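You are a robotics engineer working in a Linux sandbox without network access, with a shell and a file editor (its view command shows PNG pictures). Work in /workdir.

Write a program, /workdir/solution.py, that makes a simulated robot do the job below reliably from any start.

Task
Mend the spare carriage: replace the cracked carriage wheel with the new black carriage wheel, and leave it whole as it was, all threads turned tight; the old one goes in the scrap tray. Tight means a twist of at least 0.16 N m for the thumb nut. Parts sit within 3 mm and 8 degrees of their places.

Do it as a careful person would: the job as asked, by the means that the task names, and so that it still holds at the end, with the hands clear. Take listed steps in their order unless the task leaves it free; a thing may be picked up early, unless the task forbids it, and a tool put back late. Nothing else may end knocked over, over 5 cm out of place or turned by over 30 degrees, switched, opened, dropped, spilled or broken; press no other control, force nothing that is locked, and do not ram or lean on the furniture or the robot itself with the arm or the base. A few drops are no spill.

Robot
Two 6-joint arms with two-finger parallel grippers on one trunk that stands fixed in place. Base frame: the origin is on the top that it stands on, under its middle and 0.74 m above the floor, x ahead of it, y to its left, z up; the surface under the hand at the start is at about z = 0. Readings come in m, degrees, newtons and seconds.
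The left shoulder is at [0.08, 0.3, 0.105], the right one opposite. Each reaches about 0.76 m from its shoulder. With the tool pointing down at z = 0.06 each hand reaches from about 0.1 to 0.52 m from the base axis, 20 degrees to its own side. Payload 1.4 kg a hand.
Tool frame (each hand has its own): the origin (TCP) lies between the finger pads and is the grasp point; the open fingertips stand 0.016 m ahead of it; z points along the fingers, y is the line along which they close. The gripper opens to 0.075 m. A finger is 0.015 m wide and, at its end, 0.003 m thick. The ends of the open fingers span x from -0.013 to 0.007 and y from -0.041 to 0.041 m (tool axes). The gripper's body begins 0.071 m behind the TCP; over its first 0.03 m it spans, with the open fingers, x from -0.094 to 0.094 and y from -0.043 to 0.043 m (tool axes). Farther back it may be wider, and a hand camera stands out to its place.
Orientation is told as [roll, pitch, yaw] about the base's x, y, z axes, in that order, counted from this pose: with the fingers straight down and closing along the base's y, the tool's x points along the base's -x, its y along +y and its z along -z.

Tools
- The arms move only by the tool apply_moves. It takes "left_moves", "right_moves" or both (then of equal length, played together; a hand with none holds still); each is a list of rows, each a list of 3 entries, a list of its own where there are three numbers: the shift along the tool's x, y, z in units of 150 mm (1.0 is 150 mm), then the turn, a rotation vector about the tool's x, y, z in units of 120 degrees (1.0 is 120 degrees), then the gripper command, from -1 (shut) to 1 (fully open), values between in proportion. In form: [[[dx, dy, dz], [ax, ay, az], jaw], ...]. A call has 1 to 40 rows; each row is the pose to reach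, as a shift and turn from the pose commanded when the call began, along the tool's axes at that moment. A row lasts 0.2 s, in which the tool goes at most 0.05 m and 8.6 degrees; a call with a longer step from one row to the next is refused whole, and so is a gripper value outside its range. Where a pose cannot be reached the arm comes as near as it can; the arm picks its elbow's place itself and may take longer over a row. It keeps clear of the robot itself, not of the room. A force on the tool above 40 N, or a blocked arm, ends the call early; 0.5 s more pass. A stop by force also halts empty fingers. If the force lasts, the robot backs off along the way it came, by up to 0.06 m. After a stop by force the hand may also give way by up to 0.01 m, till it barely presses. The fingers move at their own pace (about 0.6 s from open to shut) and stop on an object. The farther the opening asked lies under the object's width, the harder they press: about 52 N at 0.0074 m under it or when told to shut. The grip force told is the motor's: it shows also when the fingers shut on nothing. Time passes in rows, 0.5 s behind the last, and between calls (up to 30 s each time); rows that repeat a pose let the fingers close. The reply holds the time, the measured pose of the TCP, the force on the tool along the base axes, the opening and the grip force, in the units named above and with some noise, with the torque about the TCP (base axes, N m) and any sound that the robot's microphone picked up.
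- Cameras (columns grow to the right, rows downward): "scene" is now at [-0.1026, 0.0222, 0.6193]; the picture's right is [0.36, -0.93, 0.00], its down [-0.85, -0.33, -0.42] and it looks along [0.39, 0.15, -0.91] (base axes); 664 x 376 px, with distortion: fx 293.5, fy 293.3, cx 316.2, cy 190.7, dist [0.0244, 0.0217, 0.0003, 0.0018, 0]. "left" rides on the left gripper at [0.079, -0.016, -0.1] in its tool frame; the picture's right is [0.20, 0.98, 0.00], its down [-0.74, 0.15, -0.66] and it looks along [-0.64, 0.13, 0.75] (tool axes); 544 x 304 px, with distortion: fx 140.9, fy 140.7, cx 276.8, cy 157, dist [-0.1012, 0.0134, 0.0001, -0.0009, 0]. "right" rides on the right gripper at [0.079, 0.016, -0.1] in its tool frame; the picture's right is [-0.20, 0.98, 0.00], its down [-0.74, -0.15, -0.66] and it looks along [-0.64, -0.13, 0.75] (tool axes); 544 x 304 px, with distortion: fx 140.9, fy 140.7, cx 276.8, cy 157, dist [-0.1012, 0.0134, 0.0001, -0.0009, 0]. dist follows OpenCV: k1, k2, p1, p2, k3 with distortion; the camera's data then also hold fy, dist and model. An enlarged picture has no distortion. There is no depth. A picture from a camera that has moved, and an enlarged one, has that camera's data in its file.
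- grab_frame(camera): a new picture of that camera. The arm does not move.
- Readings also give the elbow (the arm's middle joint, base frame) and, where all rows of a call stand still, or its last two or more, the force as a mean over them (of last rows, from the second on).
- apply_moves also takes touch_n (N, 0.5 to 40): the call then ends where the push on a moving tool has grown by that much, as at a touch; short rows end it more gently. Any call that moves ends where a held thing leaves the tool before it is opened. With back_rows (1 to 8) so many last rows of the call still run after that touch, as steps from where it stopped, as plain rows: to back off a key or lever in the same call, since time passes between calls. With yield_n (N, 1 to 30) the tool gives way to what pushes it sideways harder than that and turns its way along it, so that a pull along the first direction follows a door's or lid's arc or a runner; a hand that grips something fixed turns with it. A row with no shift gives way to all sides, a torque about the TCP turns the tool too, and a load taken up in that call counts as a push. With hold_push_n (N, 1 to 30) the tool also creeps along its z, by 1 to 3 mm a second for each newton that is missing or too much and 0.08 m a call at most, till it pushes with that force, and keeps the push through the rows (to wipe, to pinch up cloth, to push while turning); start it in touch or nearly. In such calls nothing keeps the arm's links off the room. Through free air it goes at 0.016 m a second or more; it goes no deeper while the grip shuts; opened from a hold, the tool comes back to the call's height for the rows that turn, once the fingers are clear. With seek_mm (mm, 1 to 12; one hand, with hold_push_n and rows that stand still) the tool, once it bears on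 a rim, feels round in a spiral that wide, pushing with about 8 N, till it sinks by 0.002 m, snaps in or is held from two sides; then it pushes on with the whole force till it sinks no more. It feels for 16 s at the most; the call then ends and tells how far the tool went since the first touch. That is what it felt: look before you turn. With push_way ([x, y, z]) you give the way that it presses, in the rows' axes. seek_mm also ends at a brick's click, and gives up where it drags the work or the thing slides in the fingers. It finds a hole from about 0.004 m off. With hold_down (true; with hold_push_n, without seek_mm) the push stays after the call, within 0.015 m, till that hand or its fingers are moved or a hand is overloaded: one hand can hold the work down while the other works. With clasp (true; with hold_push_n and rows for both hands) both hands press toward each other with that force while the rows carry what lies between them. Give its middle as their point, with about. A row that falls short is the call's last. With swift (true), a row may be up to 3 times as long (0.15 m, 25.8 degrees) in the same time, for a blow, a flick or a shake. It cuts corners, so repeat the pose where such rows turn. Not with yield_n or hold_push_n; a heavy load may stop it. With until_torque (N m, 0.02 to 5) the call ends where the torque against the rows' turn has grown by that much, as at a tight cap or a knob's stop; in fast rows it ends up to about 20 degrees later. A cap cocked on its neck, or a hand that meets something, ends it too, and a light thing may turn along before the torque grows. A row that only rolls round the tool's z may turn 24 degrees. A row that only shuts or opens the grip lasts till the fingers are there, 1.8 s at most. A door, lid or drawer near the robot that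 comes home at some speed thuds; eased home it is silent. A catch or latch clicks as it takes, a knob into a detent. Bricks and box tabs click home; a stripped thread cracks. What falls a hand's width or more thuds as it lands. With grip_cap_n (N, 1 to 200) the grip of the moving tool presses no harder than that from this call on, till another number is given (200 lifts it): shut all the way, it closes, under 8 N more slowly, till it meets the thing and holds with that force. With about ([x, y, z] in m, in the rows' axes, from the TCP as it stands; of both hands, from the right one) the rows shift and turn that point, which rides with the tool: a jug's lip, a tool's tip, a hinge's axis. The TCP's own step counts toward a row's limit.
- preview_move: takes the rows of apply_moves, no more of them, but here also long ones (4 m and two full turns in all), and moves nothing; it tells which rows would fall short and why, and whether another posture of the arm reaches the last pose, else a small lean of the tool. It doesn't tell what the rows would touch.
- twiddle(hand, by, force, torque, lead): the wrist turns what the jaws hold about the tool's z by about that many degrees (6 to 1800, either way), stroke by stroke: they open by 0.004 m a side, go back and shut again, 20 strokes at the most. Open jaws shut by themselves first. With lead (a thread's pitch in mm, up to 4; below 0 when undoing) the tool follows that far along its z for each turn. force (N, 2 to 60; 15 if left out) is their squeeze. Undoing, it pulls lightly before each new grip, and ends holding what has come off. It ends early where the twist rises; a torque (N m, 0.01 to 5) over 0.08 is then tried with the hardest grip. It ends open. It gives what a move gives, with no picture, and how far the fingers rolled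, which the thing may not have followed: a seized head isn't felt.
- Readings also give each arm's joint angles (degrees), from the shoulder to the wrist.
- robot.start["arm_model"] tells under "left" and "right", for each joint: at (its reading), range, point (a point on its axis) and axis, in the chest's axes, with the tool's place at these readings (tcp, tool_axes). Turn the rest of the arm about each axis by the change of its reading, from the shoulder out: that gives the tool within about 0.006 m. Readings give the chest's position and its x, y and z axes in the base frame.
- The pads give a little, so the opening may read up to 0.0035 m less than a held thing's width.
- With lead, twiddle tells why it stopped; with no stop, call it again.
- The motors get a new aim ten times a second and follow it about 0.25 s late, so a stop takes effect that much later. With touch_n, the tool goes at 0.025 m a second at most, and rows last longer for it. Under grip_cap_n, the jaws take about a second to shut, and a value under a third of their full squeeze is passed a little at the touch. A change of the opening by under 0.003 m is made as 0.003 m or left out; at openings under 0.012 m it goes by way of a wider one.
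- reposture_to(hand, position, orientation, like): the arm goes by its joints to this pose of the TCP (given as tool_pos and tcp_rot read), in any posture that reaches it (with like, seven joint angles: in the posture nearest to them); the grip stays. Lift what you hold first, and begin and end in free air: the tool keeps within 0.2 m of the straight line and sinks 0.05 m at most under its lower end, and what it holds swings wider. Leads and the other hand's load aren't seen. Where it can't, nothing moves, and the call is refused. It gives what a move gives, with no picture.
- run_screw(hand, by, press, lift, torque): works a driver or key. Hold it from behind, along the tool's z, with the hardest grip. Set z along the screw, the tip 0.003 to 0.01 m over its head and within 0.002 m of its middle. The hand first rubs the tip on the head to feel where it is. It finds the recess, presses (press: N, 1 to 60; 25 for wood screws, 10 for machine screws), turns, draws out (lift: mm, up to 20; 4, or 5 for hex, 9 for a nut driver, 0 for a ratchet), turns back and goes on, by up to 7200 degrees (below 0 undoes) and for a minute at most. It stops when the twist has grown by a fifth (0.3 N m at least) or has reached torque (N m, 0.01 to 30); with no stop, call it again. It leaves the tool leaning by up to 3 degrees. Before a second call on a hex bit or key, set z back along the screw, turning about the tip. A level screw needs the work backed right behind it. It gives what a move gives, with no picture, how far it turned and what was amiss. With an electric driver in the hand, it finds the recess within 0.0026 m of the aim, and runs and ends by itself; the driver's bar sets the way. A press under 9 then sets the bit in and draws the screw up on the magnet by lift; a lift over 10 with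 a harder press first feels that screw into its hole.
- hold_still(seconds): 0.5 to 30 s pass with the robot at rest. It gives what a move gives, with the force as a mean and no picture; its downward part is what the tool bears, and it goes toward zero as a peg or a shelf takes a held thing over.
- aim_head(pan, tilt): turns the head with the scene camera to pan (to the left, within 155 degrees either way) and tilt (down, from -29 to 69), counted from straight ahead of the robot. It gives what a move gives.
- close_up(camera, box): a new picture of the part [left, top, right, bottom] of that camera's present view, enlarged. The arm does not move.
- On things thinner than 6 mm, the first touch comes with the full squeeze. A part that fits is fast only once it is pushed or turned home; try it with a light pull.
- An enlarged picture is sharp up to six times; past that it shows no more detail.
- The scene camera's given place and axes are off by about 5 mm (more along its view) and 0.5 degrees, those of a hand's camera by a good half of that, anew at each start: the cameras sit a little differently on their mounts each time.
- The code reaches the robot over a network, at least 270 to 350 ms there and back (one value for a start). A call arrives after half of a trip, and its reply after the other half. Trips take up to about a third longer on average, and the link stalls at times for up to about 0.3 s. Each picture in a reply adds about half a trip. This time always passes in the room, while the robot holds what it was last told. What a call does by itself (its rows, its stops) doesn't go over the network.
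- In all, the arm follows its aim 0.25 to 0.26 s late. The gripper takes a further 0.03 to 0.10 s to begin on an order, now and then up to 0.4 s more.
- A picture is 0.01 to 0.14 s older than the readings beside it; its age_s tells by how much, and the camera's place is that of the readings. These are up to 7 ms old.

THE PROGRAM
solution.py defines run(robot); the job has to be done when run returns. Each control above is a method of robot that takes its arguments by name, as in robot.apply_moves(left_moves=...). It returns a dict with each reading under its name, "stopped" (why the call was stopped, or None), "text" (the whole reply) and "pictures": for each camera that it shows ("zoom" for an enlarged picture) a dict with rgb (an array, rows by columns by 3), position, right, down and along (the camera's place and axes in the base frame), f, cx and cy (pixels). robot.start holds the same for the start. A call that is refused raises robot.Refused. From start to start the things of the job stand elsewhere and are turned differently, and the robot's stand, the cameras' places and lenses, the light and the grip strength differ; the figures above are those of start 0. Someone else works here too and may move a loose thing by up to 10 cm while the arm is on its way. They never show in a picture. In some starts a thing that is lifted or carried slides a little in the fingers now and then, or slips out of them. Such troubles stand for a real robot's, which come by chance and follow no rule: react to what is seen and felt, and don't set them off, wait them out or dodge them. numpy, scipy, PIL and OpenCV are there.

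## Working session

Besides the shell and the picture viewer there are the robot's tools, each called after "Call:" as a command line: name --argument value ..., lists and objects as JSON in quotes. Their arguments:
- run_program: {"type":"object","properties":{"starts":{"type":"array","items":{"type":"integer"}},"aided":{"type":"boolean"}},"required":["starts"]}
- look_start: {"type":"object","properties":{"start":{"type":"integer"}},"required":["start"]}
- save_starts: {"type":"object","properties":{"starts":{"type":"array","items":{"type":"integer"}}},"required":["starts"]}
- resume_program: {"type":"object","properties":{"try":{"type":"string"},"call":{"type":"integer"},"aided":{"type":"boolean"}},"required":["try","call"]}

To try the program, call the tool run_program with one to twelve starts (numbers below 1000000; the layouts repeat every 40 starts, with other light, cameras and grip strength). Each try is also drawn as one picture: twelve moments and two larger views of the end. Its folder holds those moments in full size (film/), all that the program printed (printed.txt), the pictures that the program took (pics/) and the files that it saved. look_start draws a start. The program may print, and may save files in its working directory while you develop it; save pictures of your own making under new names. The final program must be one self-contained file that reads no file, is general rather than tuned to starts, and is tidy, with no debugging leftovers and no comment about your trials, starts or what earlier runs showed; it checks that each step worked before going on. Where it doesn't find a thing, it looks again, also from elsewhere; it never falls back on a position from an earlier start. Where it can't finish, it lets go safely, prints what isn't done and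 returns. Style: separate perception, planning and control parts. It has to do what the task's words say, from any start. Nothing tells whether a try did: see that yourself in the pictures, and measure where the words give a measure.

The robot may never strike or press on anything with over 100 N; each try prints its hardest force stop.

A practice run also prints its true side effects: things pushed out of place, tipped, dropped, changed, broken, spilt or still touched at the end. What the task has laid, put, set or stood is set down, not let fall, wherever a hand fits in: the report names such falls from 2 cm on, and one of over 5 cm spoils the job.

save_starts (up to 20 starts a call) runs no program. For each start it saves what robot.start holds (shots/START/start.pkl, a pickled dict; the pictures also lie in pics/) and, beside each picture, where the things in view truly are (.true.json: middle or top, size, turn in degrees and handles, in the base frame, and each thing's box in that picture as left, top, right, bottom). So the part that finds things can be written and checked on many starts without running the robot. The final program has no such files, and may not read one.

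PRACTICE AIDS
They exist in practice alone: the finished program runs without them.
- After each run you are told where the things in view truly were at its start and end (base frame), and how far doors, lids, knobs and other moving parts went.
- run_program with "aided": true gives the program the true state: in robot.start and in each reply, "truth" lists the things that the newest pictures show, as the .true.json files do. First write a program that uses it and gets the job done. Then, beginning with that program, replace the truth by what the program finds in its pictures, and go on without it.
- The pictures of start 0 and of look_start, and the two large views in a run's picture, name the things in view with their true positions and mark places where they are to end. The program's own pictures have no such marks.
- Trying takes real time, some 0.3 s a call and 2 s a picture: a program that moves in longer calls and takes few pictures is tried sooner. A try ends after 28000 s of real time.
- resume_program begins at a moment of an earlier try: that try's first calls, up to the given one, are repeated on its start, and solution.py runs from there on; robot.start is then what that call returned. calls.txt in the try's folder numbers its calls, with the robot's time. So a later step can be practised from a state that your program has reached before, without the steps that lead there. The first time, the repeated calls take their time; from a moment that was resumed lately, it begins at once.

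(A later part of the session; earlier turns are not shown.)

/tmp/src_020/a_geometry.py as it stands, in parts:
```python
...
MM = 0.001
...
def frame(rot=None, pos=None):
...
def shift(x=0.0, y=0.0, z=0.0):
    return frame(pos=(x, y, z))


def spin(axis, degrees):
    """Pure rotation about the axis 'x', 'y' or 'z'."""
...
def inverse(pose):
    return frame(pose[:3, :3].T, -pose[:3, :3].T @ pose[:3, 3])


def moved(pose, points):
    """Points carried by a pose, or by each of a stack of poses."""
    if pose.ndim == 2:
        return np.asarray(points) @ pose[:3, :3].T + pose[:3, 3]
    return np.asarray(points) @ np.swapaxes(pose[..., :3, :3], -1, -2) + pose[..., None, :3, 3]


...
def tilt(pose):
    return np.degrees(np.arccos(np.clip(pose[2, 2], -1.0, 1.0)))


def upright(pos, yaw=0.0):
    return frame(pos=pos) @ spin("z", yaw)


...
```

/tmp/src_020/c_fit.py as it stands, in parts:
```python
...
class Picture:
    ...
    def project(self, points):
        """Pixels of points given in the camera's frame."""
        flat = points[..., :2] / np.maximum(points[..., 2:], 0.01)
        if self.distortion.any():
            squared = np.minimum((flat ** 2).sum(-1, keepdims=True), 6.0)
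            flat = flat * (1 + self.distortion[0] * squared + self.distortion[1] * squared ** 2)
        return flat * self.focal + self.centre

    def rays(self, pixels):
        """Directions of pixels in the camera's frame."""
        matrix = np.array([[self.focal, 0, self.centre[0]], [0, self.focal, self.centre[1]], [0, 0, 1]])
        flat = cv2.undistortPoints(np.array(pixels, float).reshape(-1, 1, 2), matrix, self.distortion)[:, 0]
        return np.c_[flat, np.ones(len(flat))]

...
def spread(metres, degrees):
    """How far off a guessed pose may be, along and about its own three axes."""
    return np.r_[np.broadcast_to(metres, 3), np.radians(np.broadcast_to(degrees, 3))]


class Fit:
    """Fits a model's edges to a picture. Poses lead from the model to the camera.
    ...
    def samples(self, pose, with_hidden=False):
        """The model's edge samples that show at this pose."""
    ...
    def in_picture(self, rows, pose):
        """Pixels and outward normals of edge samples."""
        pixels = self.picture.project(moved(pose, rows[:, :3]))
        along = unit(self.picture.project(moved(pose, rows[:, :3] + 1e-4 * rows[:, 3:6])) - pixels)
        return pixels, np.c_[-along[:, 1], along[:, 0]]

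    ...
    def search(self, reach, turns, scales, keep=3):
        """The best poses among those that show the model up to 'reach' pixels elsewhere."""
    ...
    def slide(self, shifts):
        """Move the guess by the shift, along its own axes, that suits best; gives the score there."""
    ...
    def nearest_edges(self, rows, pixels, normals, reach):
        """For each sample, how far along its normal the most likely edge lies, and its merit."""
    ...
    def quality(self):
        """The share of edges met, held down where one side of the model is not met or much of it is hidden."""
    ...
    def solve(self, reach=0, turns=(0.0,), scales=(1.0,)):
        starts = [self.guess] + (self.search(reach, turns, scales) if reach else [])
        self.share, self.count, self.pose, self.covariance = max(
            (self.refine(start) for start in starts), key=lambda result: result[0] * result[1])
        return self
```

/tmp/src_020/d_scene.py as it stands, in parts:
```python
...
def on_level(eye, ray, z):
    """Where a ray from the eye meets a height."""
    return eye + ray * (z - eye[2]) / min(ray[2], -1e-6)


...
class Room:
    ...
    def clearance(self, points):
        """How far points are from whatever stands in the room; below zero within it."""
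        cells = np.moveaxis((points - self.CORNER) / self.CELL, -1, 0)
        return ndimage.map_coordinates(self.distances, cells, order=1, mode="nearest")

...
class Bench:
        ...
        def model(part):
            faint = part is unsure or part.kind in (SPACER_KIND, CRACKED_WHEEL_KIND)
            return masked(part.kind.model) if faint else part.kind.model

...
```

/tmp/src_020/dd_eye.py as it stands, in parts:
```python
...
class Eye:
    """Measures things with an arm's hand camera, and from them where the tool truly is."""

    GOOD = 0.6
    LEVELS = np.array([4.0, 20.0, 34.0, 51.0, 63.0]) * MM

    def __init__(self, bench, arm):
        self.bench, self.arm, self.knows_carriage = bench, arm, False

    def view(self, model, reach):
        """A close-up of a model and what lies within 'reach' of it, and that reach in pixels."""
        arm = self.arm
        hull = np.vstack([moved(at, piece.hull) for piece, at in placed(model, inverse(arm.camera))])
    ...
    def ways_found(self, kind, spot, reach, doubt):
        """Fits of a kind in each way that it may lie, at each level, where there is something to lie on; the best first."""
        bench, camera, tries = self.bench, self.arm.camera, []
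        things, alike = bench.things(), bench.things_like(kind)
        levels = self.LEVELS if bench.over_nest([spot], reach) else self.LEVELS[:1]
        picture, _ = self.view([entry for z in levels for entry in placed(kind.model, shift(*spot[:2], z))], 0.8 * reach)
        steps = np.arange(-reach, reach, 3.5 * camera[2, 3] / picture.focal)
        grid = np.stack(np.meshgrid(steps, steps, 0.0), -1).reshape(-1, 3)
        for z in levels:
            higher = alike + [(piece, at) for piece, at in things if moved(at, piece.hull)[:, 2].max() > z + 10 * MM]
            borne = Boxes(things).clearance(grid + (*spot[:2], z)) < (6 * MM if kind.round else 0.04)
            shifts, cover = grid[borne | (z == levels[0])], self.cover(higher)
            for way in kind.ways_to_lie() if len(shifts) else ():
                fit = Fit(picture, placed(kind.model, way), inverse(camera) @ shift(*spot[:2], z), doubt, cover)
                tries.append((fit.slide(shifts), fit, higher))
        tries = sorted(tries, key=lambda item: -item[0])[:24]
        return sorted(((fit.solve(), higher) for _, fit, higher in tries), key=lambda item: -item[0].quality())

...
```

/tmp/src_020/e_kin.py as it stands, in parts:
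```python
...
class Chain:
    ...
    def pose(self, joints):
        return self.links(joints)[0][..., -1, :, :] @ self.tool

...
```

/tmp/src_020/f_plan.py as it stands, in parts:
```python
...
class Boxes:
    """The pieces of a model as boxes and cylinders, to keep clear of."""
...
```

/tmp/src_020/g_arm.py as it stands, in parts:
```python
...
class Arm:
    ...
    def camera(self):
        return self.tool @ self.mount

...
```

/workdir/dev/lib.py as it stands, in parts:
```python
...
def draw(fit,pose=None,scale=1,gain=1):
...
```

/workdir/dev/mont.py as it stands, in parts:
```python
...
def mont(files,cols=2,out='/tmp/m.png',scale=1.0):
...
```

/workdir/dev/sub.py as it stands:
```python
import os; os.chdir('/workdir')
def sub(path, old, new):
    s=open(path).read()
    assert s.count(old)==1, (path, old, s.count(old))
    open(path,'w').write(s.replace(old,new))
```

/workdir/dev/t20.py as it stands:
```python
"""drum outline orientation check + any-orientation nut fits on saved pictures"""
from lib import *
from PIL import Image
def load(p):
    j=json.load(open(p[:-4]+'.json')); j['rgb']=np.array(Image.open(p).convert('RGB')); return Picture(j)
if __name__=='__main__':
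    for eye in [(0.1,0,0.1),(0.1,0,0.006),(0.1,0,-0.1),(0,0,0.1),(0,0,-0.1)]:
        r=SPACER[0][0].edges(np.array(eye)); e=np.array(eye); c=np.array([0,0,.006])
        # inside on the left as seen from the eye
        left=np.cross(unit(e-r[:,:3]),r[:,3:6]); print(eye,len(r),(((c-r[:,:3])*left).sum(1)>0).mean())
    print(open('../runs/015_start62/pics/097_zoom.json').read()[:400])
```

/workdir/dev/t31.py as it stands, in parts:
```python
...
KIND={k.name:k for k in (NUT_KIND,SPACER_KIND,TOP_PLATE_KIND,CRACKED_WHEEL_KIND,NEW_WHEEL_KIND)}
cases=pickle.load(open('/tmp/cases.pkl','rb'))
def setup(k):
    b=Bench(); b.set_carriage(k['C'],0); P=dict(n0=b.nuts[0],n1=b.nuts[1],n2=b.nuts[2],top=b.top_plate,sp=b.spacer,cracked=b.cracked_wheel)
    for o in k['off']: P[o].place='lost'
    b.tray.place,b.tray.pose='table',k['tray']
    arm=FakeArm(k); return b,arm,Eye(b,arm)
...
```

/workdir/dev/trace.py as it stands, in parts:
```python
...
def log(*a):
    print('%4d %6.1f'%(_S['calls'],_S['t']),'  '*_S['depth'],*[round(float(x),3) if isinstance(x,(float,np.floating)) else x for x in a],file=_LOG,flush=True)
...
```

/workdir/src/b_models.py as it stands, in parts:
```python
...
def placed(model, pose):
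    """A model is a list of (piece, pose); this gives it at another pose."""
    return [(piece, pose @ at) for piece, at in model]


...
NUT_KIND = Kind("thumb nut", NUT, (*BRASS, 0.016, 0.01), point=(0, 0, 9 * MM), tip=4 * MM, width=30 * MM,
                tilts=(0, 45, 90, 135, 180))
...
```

View /tmp/m.png

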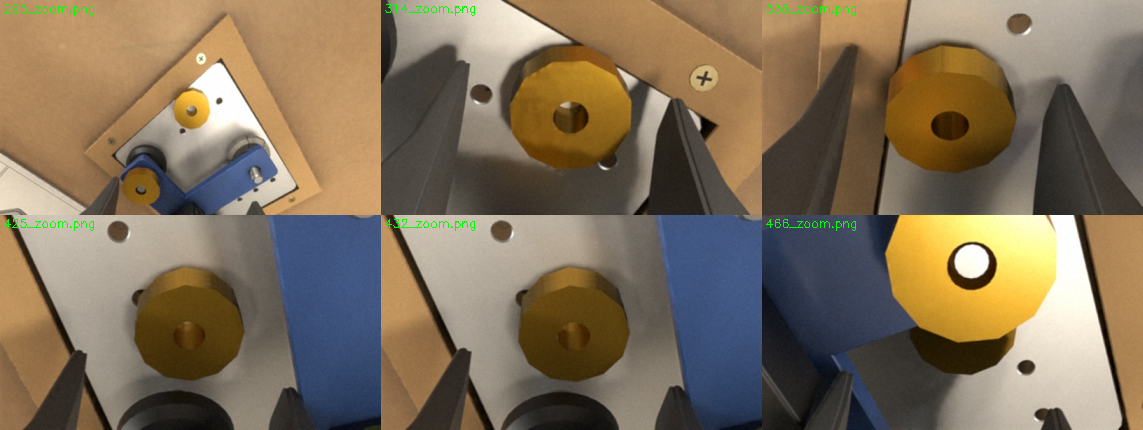

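```bash
cd /workdir/dev; cat > t32.py <<'EOF'
"""twin test on close-range pictures of nuts: t32.py"""
from t20 import *
import re, subprocess, multiprocessing as mp
cv2.setNumThreads(1)
def pics(d):
    calls=[int(l.split()[0]) for l in open(d+'/calls.txt') if 'close_up' in l]
    z=sorted(glob.glob(d+'/pics/*_zoom.png'),key=lambda p:int(re.search(r'(\d+)_zoom',p).group(1))); return dict(zip(calls,z))
items=[]
FL={'020_start28':[506,511,513,550,561,721,732],'020_start25':[96,111,143,154],'020_start3':[137,192],'020_start32':[565,570,572]}
for r,cs in FL.items():
    P=pics('../runs/'+r); items+=[(P[c],1,r[-2:]+':%d'%c) for c in cs if c in P]
for d in sorted(glob.glob('../runs/01[89]_*')):
    P=pics(d); on=0;n=0
    for l in open(d+'/log.txt'):
        if '> take' in l and 'thumb nut(table' in l: on=2; continue
        if 'fit thumbnutX' in l and float(l.split()[4])>0.8 and 'start72' not in d and 0: items.append((P[int(l.split()[0])],0,d[-3:]))
        if on and 'fit thumbnut ' in l and n<4: items.append((P[int(l.split()[0])],0,d[-3:]+':'+l.split()[0])); on-=1;n+=1
def one(it):
    p=load(it[0]); eye=p.pose[:3,3]; ray=p.pose[:3,:3]@p.rays([[272,152]])[0]; kind=NUT_KIND; doubt=spread((0.01, 0.01, 4 * MM), (5.0, 5.0, 20.0)); best=[]
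    for z in (0.0,0.008,0.052):
        g=upright(on_level(eye,ray,z+.007)-(0,0,.007)); 
        best.append(Fit(p,kind.model,inverse(p.pose)@g,spread(.02,(5,5,.01))).solve(60,scales=(.93,1,1.07)))
    f=max(best,key=lambda f:f.count*f.share)
    other=frame(pos=kind.point) @ spin("y", 180) @ inverse(frame(pos=kind.point))
    t=Fit(p,placed(kind.model,other),f.pose,doubt).solve()
    rows=t.samples(t.pose); r=moved(inverse(other),rows[:,:3]); rad=np.hypot(r[:,0],r[:,1]); foot=(abs(rad-.0075)<1e-4)&(abs(r[:,2]-.0038)<1e-4)
    px,n=t.in_picture(rows[foot],t.pose); m=t.nearest_edges(rows[foot],px,n,4)[1] if foot.any() else np.zeros(1)
    return it[1],it[2],f.share,f.count,t.share,t.count,t.count*(1+t.share)/max(1,f.count*(1+f.share)),float((m>.3).mean()),float(m.mean()),draw(t)[52:252,162:382]
with mp.Pool(2) as pool: R=pool.map(one,items)
for r in R:
    if r[0] or r[6]>0.9 or r[7]>.3: print(r[0],r[1],'up %.2f %d flip %.2f %d ratio %.2f foot %.2f %.2f'%r[2:9])
u=np.array([r[6:9] for r in R if not r[0]]); print(len(u),np.percentile(u,[5,50,95,100],axis=0))
mont([r[-1] for r in R if r[0]][:18]+[r[-1] for r in sorted(R,key=lambda r:-r[6]) if not r[0]][:6],6)
EOF
export OMP_NUM_THREADS=1 OPENBLAS_NUM_THREADS=1; time python3 t32.py
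```

```text
1 28:506 up 0.87 54 flip 0.70 66 ratio 1.11 foot 1.00 0.85
1 28:511 up 0.87 54 flip 0.87 82 ratio 1.52 foot 1.00 0.93
1 28:513 up 0.89 55 flip 0.80 75 ratio 1.30 foot 1.00 0.99
1 28:550 up 0.74 46 flip 0.74 70 ratio 1.52 foot 1.00 1.00
1 28:561 up 0.82 51 flip 0.83 78 ratio 1.54 foot 1.00 1.00
1 28:721 up 0.81 50 flip 0.84 79 ratio 1.61 foot 1.00 0.95
1 28:732 up 0.71 44 flip 0.76 71 ratio 1.66 foot 1.00 1.00
1 25:96 up 0.74 46 flip 0.77 72 ratio 1.59 foot 1.00 1.00
1 25:111 up 0.74 46 flip 0.71 67 ratio 1.43 foot 1.00 1.00
1 25:143 up 0.74 46 flip 0.66 62 ratio 1.28 foot 1.00 0.97
1 25:154 up 0.74 46 flip 0.79 74 ratio 1.65 foot 1.00 1.00
1 t3:137 up 0.52 32 flip 0.62 58 ratio 1.93 foot 1.00 0.98
1 t3:192 up 0.56 35 flip 0.64 60 ratio 1.80 foot 1.00 1.00
1 32:565 up 0.87 54 flip 0.78 73 ratio 1.28 foot 1.00 1.00
1 32:570 up 0.82 51 flip 0.77 68 ratio 1.30 foot 1.00 0.69
1 32:572 up 0.82 51 flip 0.85 73 ratio 1.45 foot 0.91 0.72
0 t53:366 up 1.00 62 flip 0.59 55 ratio 0.70 foot 0.33 0.27
0 t53:368 up 0.97 60 flip 0.61 57 ratio 0.78 foot 0.67 0.42
0 t53:446 up 0.98 61 flip 0.62 58 ratio 0.77 foot 0.47 0.28
0 t53:448 up 0.98 61 flip 0.57 54 ratio 0.70 foot 0.40 0.30
0 t59:357 up 0.97 60 flip 0.62 58 ratio 0.79 foot 0.33 0.24
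0 t59:359 up 0.97 60 flip 0.62 58 ratio 0.79 foot 0.33 0.23
0 t63:462 up 0.95 59 flip 0.56 53 ratio 0.72 foot 0.47 0.30
0 t63:536 up 0.97 60 flip 0.61 56 ratio 0.76 foot 0.43 0.27
0 t64:459 up 0.97 60 flip 0.55 52 ratio 0.68 foot 0.40 0.26
0 t64:461 up 0.94 58 flip 0.62 58 ratio 0.84 foot 0.33 0.28
0 t67:374 up 0.97 60 flip 0.63 59 ratio 0.81 foot 0.53 0.33
0 t67:376 up 0.92 57 flip 0.59 55 ratio 0.80 foot 0.53 0.35
0 t67:451 up 0.98 61 flip 0.61 57 ratio 0.76 foot 0.47 0.26
0 t67:453 up 0.97 60 flip 0.48 45 ratio 0.56 foot 0.33 0.28
0 t54:369 up 0.98 61 flip 0.64 60 ratio 0.81 foot 0.80 0.41
0 t54:371 up 0.92 57 flip 0.55 52 ratio 0.74 foot 0.73 0.43
0 t77:371 up 0.97 60 flip 0.66 62 ratio 0.87 foot 0.53 0.39
0 t77:373 up 0.94 58 flip 0.71 67 ratio 1.02 foot 0.67 0.44
0 t77:442 up 0.97 60 flip 0.64 60 ratio 0.83 foot 0.60 0.38
0 t77:444 up 0.94 58 flip 0.62 58 ratio 0.84 foot 0.67 0.40
0 t99:369 up 0.98 61 flip 0.61 57 ratio 0.76 foot 0.53 0.32
0 t99:371 up 0.98 61 flip 0.62 58 ratio 0.77 foot 0.67 0.40
0 t99:455 up 1.00 62 flip 0.65 61 ratio 0.81 foot 0.40 0.30
52 [[0.57 0.   0.1 ]
 [0.7  0.27 0.24]
 [0.84 0.67 0.42]
 [1.02 0.8  0.44]]
real	0m11.203s
user	0m19.232s
sys	0m1.164s
```

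```bash
cd /workdir/dev; export OMP_NUM_THREADS=1 OPENBLAS_NUM_THREADS=1; python3 t31.py spacer all | cut -c1-130; python3 - <<'EOF'
from t31 import *
ims=[]
for i,k in enumerate(cases):
    if k['kind']=='spacer' and k['truth']:
        p=load(k['pic']); c=p.project(moved(inverse(k['camera']),k['truth'][0][0]+(0,0.002,0))); x,y=np.clip(c-(50,45),0,(444,214)).astype(int)
        im=cv2.resize(cv2.imread(k['pic'])[y:y+90,x:x+100],None,fx=2.2,fy=2.2,interpolation=cv2.INTER_CUBIC); cv2.putText(im,str(i),(3,14),0,.5,(0,255,255),1); ims.append(im)
mont(ims,6)
EOF
```

```text
 30 start28  802 miss  q0.57  T [([414, 197, 14], 0)] 0.7s
 31 start28  832 FALSE q0.64 [396. 292.  16.] t100 T [([414, 197, 14], 0)] 0.7s
 32 start28  840 miss  q0.58  T [([414, 197, 14], 0)] 0.7s
 33 start28  846 none  q0.42  T [] 1.0s
 34 start28  852 none  q0.54  T [] 0.7s
 35 start28  860 none  q0.56  T [] 0.5s
 36 start28  888 none  q0.49  T [] 0.6s
 75 start3 1403 ok    q0.89 [345. -15.  11.] t2 T [([342, -19, 14], 180)] 0.7s
 76 start3 1433 FALSE q0.61 [363. -20.  15.] t83 T [([342, -19, 14], 180)] 0.7s
 77 start3 1441 FALSE q0.65 [314. -72.  71.] t91 T [([342, -19, 14], 180)] 0.8s
 78 start3 1454 none  q0.56  T [] 0.7s
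 79 start3 1484 miss  q0.54  T [([342, -19, 14], 180)] 0.8s
 80 start3 1492 FALSE q0.73 [405. -99.  40.] t129 T [([342, -19, 14], 180)] 0.7s
 81 start3 1498 none  q0.39  T [] 0.4s
104 start32  673 ok    q0.76 [327. 263.  11.] t2 T [([328, 265, 16], 0)] 0.6s
105 start32  703 WRONG q0.70 [329. 267.   9.] t28 T [([328, 265, 16], 0)] 0.7s
106 start32  711 FALSE q0.65 [478. 148.  10.] t92 T [([328, 265, 16], 0)] 0.8s
107 start32  717 none  q0.54  T [] 1.1s
108 start32  724 none  q0.35  T [] 1.5s
109 start32  731 none  q0.00  T [] 1.4s
110 start32  737 none  q0.00  T [] 1.5s
111 start32  891 miss  q0.40  T [([347, 192, 14], 0)] 0.7s
112 start32  903 FALSE q0.65 [348. 256.  41.] t87 T [] 0.7s
113 start32  933 miss  q0.39  T [([347, 192, 14], 0)] 0.8s
114 start32  941 miss  q0.59  T [([347, 192, 14], 0)] 0.8s
115 start32  947 none  q0.53  T [] 1.0s
116 start32  954 none  q0.37  T [] 0.8s
117 start32  961 none  q0.00  T [] 1.6s
Counter({'none': 13, 'miss': 6, 'FALSE': 6, 'ok': 2, 'WRONG': 1})
```

View /tmp/m.png

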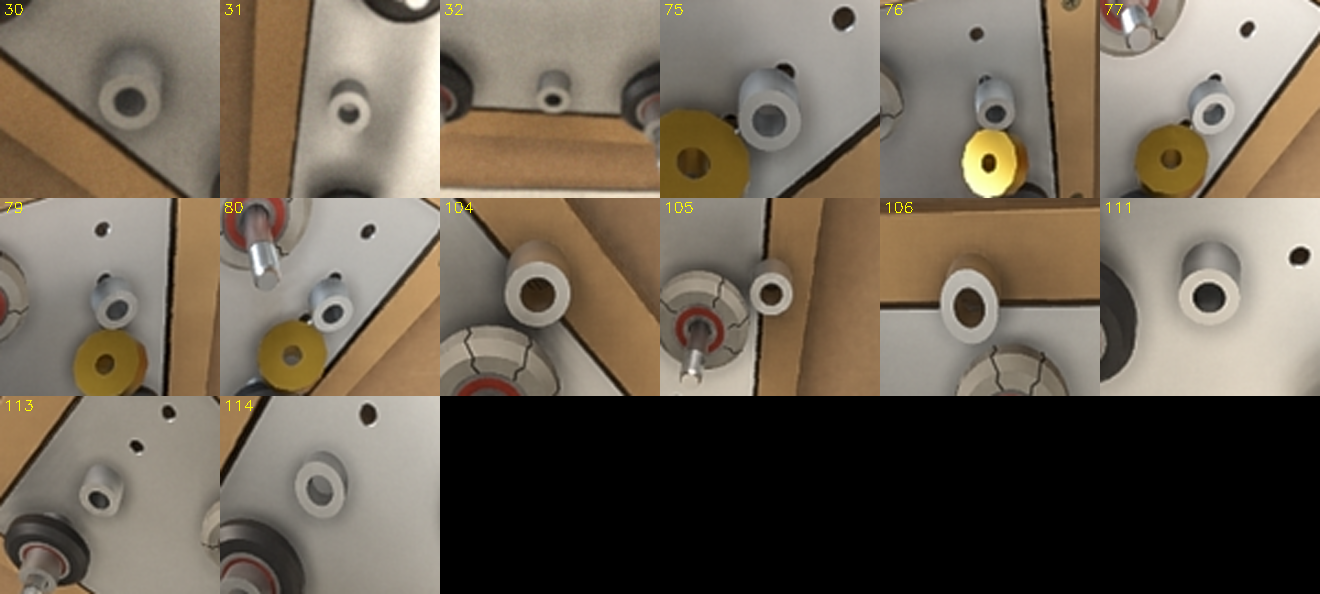

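```bash
cd /workdir; export OMP_NUM_THREADS=1 OPENBLAS_NUM_THREADS=1 PYTHONPATH=$PYTHONPATH:/workdir/dev; cat > dev/t33.py <<'EOF'
"""nominal spacer pictures: share with a candidate model"""
from t20 import *
import re, multiprocessing as mp
cv2.setNumThreads(1)
def pics(d):
    calls=[int(l.split()[0]) for l in open(d+'/calls.txt') if 'close_up' in l]
    z=sorted(glob.glob(d+'/pics/*_zoom.png'),key=lambda p:int(re.search(r'(\d+)_zoom',p).group(1))); return dict(zip(calls,z))
items=[]
for d in sorted(glob.glob('../runs/01[89]_*')):
    P=pics(d); L=[l.split() for l in open(d+'/log.txt') if 'fit spacer ' in l]
    items+=[(P[int(l[0])],d[-3:]+':'+l[0],float(l[4])) for l in L[::2]]
ims=[]
for p,n,s in items[::3][:36]:
    im=cv2.imread(p)[52:252,162:382].copy(); cv2.putText(im,n+' %.2f'%s,(3,14),0,.5,(0,255,255),1); ims.append(im)
mont(ims,9,scale=0.8); print(len(items),np.percentile([i[2] for i in items],[0,5,25,50,75]))
EOF
cd dev; python3 t33.py
```

```text
94 [0.7  0.8  0.91 0.98 1.  ]
```

View /tmp/m.png

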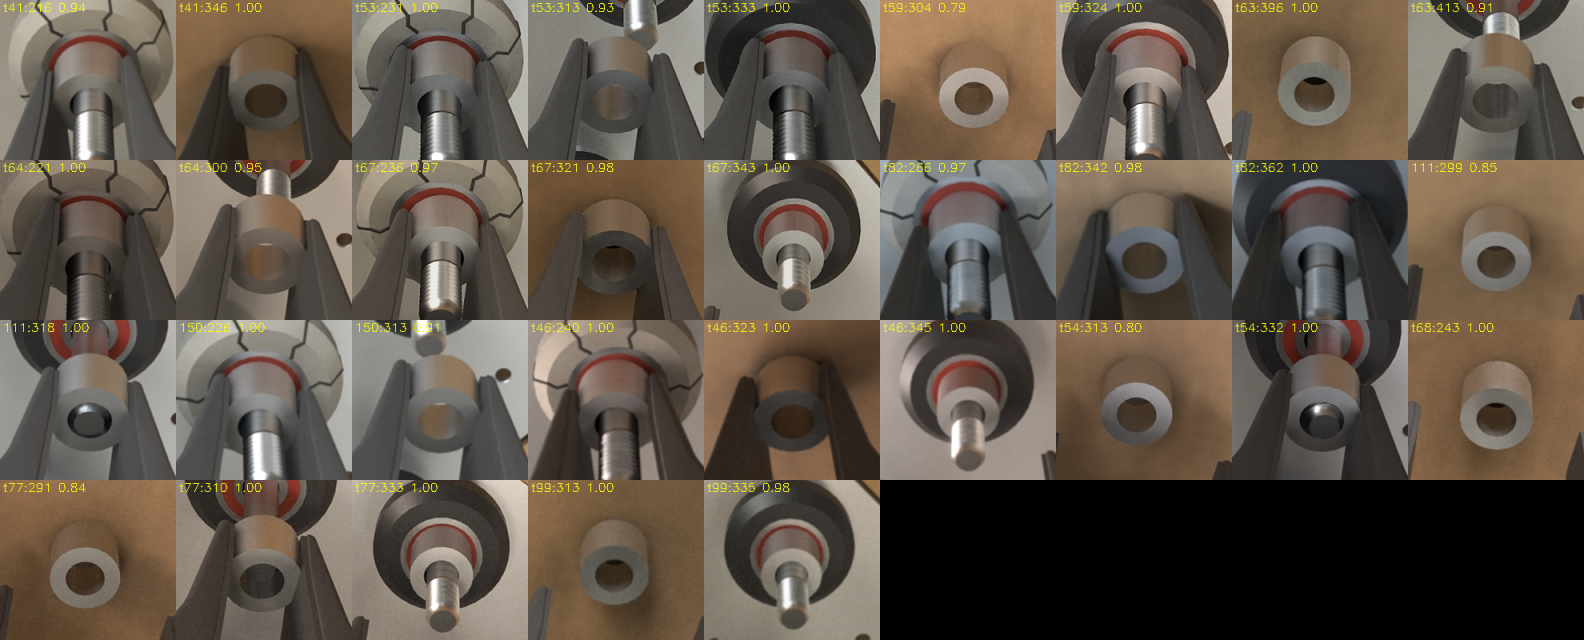

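```bash
cd /workdir/dev; export OMP_NUM_THREADS=1 OPENBLAS_NUM_THREADS=1; python3 - <<'EOF'
from sub import sub
sub('t31.py',"cases=pickle.load","import os; exec(os.environ.get('PATCH',''))\ncases=pickle.load")
EOF
for P in 'SPACER_KIND.model=model_of(Drum(8*MM,0,12*MM,"any",[circle(4.5*MM,12*MM,"dark",count=24),circle(8*MM,12*MM,"any",count=32)],32))' 'SPACER_KIND.model=model_of(Drum(8*MM,0,12*MM,"any",[circle(4.5*MM,12*MM,"dark",count=32),circle(8*MM,12*MM,"light",count=32)],32))'; do PATCH="$P" python3 t31.py spacer all | cut -c1-100 | grep -v "none  q0.[0-4]"; done
```

```text
 30 start28  802 miss  q0.57  T [([414, 197, 14], 0)] 0.8s
 31 start28  832 FALSE q0.64 [396. 292.  16.] t100 T [([414, 197, 14], 0)] 0.8s
 32 start28  840 miss  q0.58  T [([414, 197, 14], 0)] 0.8s
 34 start28  852 none  q0.54  T [] 0.8s
 35 start28  860 none  q0.56  T [] 0.5s
 75 start3 1403 ok    q0.89 [345. -15.  11.] t2 T [([342, -19, 14], 180)] 0.7s
 76 start3 1433 FALSE q0.61 [363. -20.  15.] t83 T [([342, -19, 14], 180)] 0.7s
 77 start3 1441 FALSE q0.65 [314. -72.  71.] t91 T [([342, -19, 14], 180)] 0.7s
 78 start3 1454 none  q0.56  T [] 0.6s
 79 start3 1484 miss  q0.54  T [([342, -19, 14], 180)] 0.7s
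 80 start3 1492 FALSE q0.73 [405. -99.  40.] t129 T [([342, -19, 14], 180)] 0.7s
104 start32  673 ok    q0.76 [327. 263.  11.] t2 T [([328, 265, 16], 0)] 0.6s
105 start32  703 WRONG q0.70 [329. 267.   9.] t28 T [([328, 265, 16], 0)] 0.7s
106 start32  711 FALSE q0.65 [478. 148.  10.] t92 T [([328, 265, 16], 0)] 0.8s
107 start32  717 none  q0.54  T [] 1.1s
111 start32  891 miss  q0.40  T [([347, 192, 14], 0)] 0.8s
112 start32  903 FALSE q0.65 [348. 256.  41.] t87 T [] 0.8s
113 start32  933 miss  q0.39  T [([347, 192, 14], 0)] 0.9s
114 start32  941 miss  q0.59  T [([347, 192, 14], 0)] 0.9s
115 start32  947 none  q0.53  T [] 1.2s
Counter({'none': 13, 'miss': 6, 'FALSE': 6, 'ok': 2, 'WRONG': 1})
 30 start28  802 miss  q0.57  T [([414, 197, 14], 0)] 0.9s
 31 start28  832 FALSE q0.64 [396. 292.  16.] t100 T [([414, 197, 14], 0)] 0.9s
 32 start28  840 miss  q0.58  T [([414, 197, 14], 0)] 0.9s
 34 start28  852 none  q0.54  T [] 0.8s
 35 start28  860 none  q0.56  T [] 0.5s
 75 start3 1403 ok    q0.89 [345. -15.  11.] t2 T [([342, -19, 14], 180)] 0.7s
 76 start3 1433 FALSE q0.61 [363. -20.  15.] t83 T [([342, -19, 14], 180)] 0.8s
 77 start3 1441 FALSE q0.65 [314. -72.  71.] t91 T [([342, -19, 14], 180)] 0.7s
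 78 start3 1454 none  q0.56  T [] 0.7s
 79 start3 1484 miss  q0.54  T [([342, -19, 14], 180)] 0.7s
 80 start3 1492 FALSE q0.73 [405. -99.  40.] t129 T [([342, -19, 14], 180)] 0.7s
104 start32  673 ok    q0.76 [327. 263.  11.] t2 T [([328, 265, 16], 0)] 0.7s
105 start32  703 WRONG q0.70 [329. 267.   9.] t28 T [([328, 265, 16], 0)] 0.7s
106 start32  711 FALSE q0.65 [478. 148.  10.] t92 T [([328, 265, 16], 0)] 0.9s
107 start32  717 none  q0.54  T [] 1.0s
111 start32  891 miss  q0.40  T [([347, 192, 14], 0)] 0.7s
112 start32  903 FALSE q0.65 [348. 256.  41.] t87 T [] 0.7s
113 start32  933 miss  q0.39  T [([347, 192, 14], 0)] 0.7s
114 start32  941 miss  q0.59  T [([347, 192, 14], 0)] 0.7s
115 start32  947 none  q0.53  T [] 1.0s
Counter({'none': 13, 'miss': 6, 'FALSE': 6, 'ok': 2, 'WRONG': 1})Traceback (most recent call last):
  File "<stdin>", line 2, in <module>
  File "/workdir/dev/sub.py", line 3, in sub
    s=open(path).read()
      ~~~~^^^^^^
FileNotFoundError: [Errno 2] No such file or directory: 't31.py'
```

```bash
cd /workdir/dev; export OMP_NUM_THREADS=1 OPENBLAS_NUM_THREADS=1; python3 - <<'EOF'
from sub import sub
sub('dev/t31.py',"cases=pickle.load","import os; exec(os.environ.get('PATCH',''))\ncases=pickle.load")
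EOF
for P in 'SPACER_KIND.model=model_of(Drum(8*MM,0,12*MM,"any",[circle(4.5*MM,12*MM,"dark",count=24),circle(8*MM,12*MM,"any",count=32)],32))' 'SPACER_KIND.model=model_of(Drum(8*MM,0,12*MM,"any",[circle(4.5*MM,12*MM,"dark",count=32),circle(8*MM,12*MM,"light",count=32)],32))'; do PATCH="$P" python3 t31.py spacer all | cut -c1-80 | grep -v "none  q0.[0-5]"; done
```

```text
 30 start28  802 ok    q0.66 [413. 204.  11.] t1 T [([414, 197, 14], 0)] 0.9s
 31 start28  832 miss  q0.55  T [([414, 197, 14], 0)] 0.8s
 32 start28  840 FALSE q0.72 [349. 263.  39.] t96 T [([414, 197, 14], 0)] 0.9s
 75 start3 1403 ok    q0.86 [345. -15.  12.] t0 T [([342, -19, 14], 180)] 0.7s
 76 start3 1433 miss  q0.45  T [([342, -19, 14], 180)] 0.8s
 77 start3 1441 FALSE q0.65 [313. -72.  71.] t92 T [([342, -19, 14], 180)] 0.8s
 78 start3 1454 FALSE q0.61 [320. -73.  43.] t90 T [] 0.7s
 79 start3 1484 miss  q0.50  T [([342, -19, 14], 180)] 0.8s
 80 start3 1492 miss  q0.40  T [([342, -19, 14], 180)] 0.8s
104 start32  673 ok    q0.78 [326. 263.  12.] t0 T [([328, 265, 16], 0)] 0.7s
105 start32  703 ok    q0.77 [326. 265.  12.] t1 T [([328, 265, 16], 0)] 0.8s
106 start32  711 FALSE q0.70 [350. 255.  40.] t96 T [([328, 265, 16], 0)] 0.9s
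111 start32  891 FALSE q0.75 [333. 251.  42.] t80 T [([347, 192, 14], 0)] 0.8s
112 start32  903 FALSE q0.75 [348. 255.  40.] t86 T [] 0.8s
113 start32  933 FALSE q0.61 [346. 253.  40.] t77 T [([347, 192, 14], 0)] 0.8s
114 start32  941 miss  q0.57  T [([347, 192, 14], 0)] 0.8s
Counter({'none': 12, 'FALSE': 7, 'miss': 5, 'ok': 4})
 30 start28  802 ok    q0.64 [413. 204.  11.] t2 T [([414, 197, 14], 0)] 0.8s
 31 start28  832 miss  q0.54  T [([414, 197, 14], 0)] 0.7s
 32 start28  840 FALSE q0.72 [349. 263.  39.] t96 T [([414, 197, 14], 0)] 1.0s
 75 start3 1403 ok    q0.86 [345. -15.  12.] t1 T [([342, -19, 14], 180)] 0.7s
 76 start3 1433 miss  q0.45  T [([342, -19, 14], 180)] 0.8s
 77 start3 1441 FALSE q0.65 [313. -72.  71.] t92 T [([342, -19, 14], 180)] 0.9s
 78 start3 1454 FALSE q0.61 [320. -73.  43.] t90 T [] 0.7s
 79 start3 1484 miss  q0.50  T [([342, -19, 14], 180)] 0.8s
 80 start3 1492 miss  q0.50  T [([342, -19, 14], 180)] 0.8s
104 start32  673 WRONG q0.81 [329. 264.  18.] t51 T [([328, 265, 16], 0)] 0.6s
105 start32  703 WRONG q0.76 [329. 267.  15.] t48 T [([328, 265, 16], 0)] 0.7s
106 start32  711 FALSE q0.74 [348. 256.  42.] t83 T [([328, 265, 16], 0)] 0.9s
111 start32  891 FALSE q0.75 [333. 251.  42.] t80 T [([347, 192, 14], 0)] 0.7s
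112 start32  903 FALSE q0.75 [348. 255.  40.] t86 T [] 0.7s
113 start32  933 ok    q0.62 [346. 190.  11.] t3 T [([347, 192, 14], 0)] 0.8s
114 start32  941 FALSE q0.64 [477. 147.  12.] t86 T [([347, 192, 14], 0)] 0.8s
Counter({'none': 12, 'FALSE': 7, 'miss': 4, 'ok': 3, 'WRONG': 2})
```

```bash
cd /workdir/dev; export OMP_NUM_THREADS=1 OPENBLAS_NUM_THREADS=1; python3 - <<'EOF'
from sub import sub
sub('src/dd_eye.py',"LEVELS = np.array([4.0, 20.0, 34.0, 51.0, 63.0]) * MM","LEVELS = np.array([0.0, 8.0, 20.0, 32.0, 44.0, 52.0, 65.0]) * MM")
sub('src/dd_eye.py','''            borne = Boxes(things).clearance(grid + (*spot[:2], z)) < (6 * MM if kind.round else 0.04)
            shifts, cover = grid[borne | (z == levels[0])], self.cover(higher)
''','''            under, round_it = Boxes(things).clearance(grid + [[(*spot[:2], z)], [(*spot[:2], z + kind.height / 2)]])
            borne = (under < (6 * MM if kind.round else 0.04)) | (z == 0.0)
            shifts, cover = grid[borne & (round_it > (3 * MM if kind.round else -1.0))], self.cover(higher)
''')
EOF
cat > t34.py <<'EOF'
from t31 import *
ims=[]
for i in map(int,sys.argv[1:]):
    k=cases[i]; b,arm,eye=setup(k); kind=KIND[k['kind']]; doubt=spread((0.01, 0.01, 4 * MM), (10.0, 10.0, 20.0))
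    L=eye.ways_found(kind,k['spot'],k['reach'],doubt); print(i,k['truth'],'px/mm',arm.src.focal/arm.camera[2,3]/1e3)
    for f,h in L[:5]:
        Q=arm.camera@f.pose@f.model[0][1]; print('  q%.2f %.2f %d'%(f.quality(),f.share,f.count),(moved(Q,[0,0,kind.height/2])*1e3).round(),round(tilt(Q)))
    t=k['truth'][0][0]; g=inverse(arm.camera)@shift(t[0],t[1],t[2]-kind.height/2); f=Fit(arm.src,kind.model,g,doubt).solve(20); print('  true q%.2f %.2f %d'%(f.quality(),f.share,f.count)); ims.append(draw(f))
    f.guess=f.pose; print('  slide score at truth',f.slide(np.zeros((1,3))))
mont(ims,2)
EOF
export PATCH='SPACER_KIND.model=model_of(Drum(8*MM,0,12*MM,"any",[circle(4.5*MM,12*MM,"dark",count=24),circle(8*MM,12*MM,"any",count=32)],32))';  python3 t31.py spacer all | cut -c1-80 | grep -v "none  q0.[0-5]"; python3 t34.py 111 31 76 114
```

```text
 30 start28  802 FALSE q0.61 [353. 160.  41.] t90 T [([414, 197, 14], 0)] 1.0s
 31 start28  832 miss  q0.60  T [([414, 197, 14], 0)] 1.0s
 32 start28  840 FALSE q0.64 [345. 267.  48.] t85 T [([414, 197, 14], 0)] 0.9s
 75 start3 1403 ok    q0.89 [344. -16.  14.] t1 T [([342, -19, 14], 180)] 0.8s
 76 start3 1433 miss  q0.47  T [([342, -19, 14], 180)] 0.8s
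 77 start3 1441 miss  q0.54  T [([342, -19, 14], 180)] 0.9s
 79 start3 1484 miss  q0.60  T [([342, -19, 14], 180)] 0.8s
 80 start3 1492 miss  q0.49  T [([342, -19, 14], 180)] 1.0s
104 start32  673 ok    q0.92 [325. 263.  16.] t1 T [([328, 265, 16], 0)] 0.8s
105 start32  703 ok    q0.83 [326. 264.  14.] t1 T [([328, 265, 16], 0)] 0.9s
106 start32  711 ok    q0.70 [324. 263.  15.] t0 T [([328, 265, 16], 0)] 0.9s
111 start32  891 miss  q0.54  T [([347, 192, 14], 0)] 0.8s
112 start32  903 FALSE q0.65 [345. 257.  49.] t85 T [] 0.8s
113 start32  933 miss  q0.55  T [([347, 192, 14], 0)] 0.8s
114 start32  941 FALSE q0.62 [353. 155.  38.] t94 T [([347, 192, 14], 0)] 0.7s
Counter({'none': 13, 'miss': 7, 'FALSE': 4, 'ok': 4})
111 [(array([0.35, 0.19, 0.01]), 0)] px/mm 1.707778274286567
  q0.95 0.95 91 [344. 191.  14.] 0
  q0.78 0.78 31 [341. 189.  15.] 82
  q0.72 0.72 29 [341. 188.  15.] 84
  q0.71 0.71 22 [348. 249.  41.] 87
  q0.67 0.67 64 [341. 189.  14.] 95
  true q0.97 0.97 93
  slide score at truth 0.95293438838995
31 [(array([0.41, 0.2 , 0.01]), 0)] px/mm 1.0895353967531556
  q0.83 0.83 24 [356. 244.  28.] 89
  q0.78 0.78 31 [405. 291.  16.] 86
  q0.76 0.76 22 [356. 244.  28.] 93
  q0.75 0.75 30 [406. 291.  17.] 92
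  q0.72 0.72 26 [453. 226.  28.] 84
  true q0.61 0.78 75
  slide score at truth 1.2379270187835174
76 [(array([ 0.34, -0.02,  0.01]), 180)] px/mm 1.1304085387957703
  q0.80 0.80 32 [362. -22.  17.] 90
  q0.78 0.78 31 [363. -21.  17.] 92
  q0.71 0.71 68 [354. -18.  16.] 93
  q0.65 0.65 26 [363. -21.  17.] 89
  q0.62 0.62 25 [428. -65.  17.] 89
  true q0.94 0.94 90
  slide score at truth 1.1558541004480607
114 [(array([0.35, 0.19, 0.01]), 0)] px/mm 1.0843744560294382
  q0.76 0.76 60 [472. 151.   8.] 96
  q0.72 0.80 24 [354. 156.  40.] 87
  q0.71 0.75 30 [346. 162.  40.] 86
  q0.71 0.71 22 [352. 155.  40.] 94
  q0.69 0.69 51 [471. 150.   9.] 95
  true q0.97 0.97 93
  slide score at truth 1.064289725491563
```

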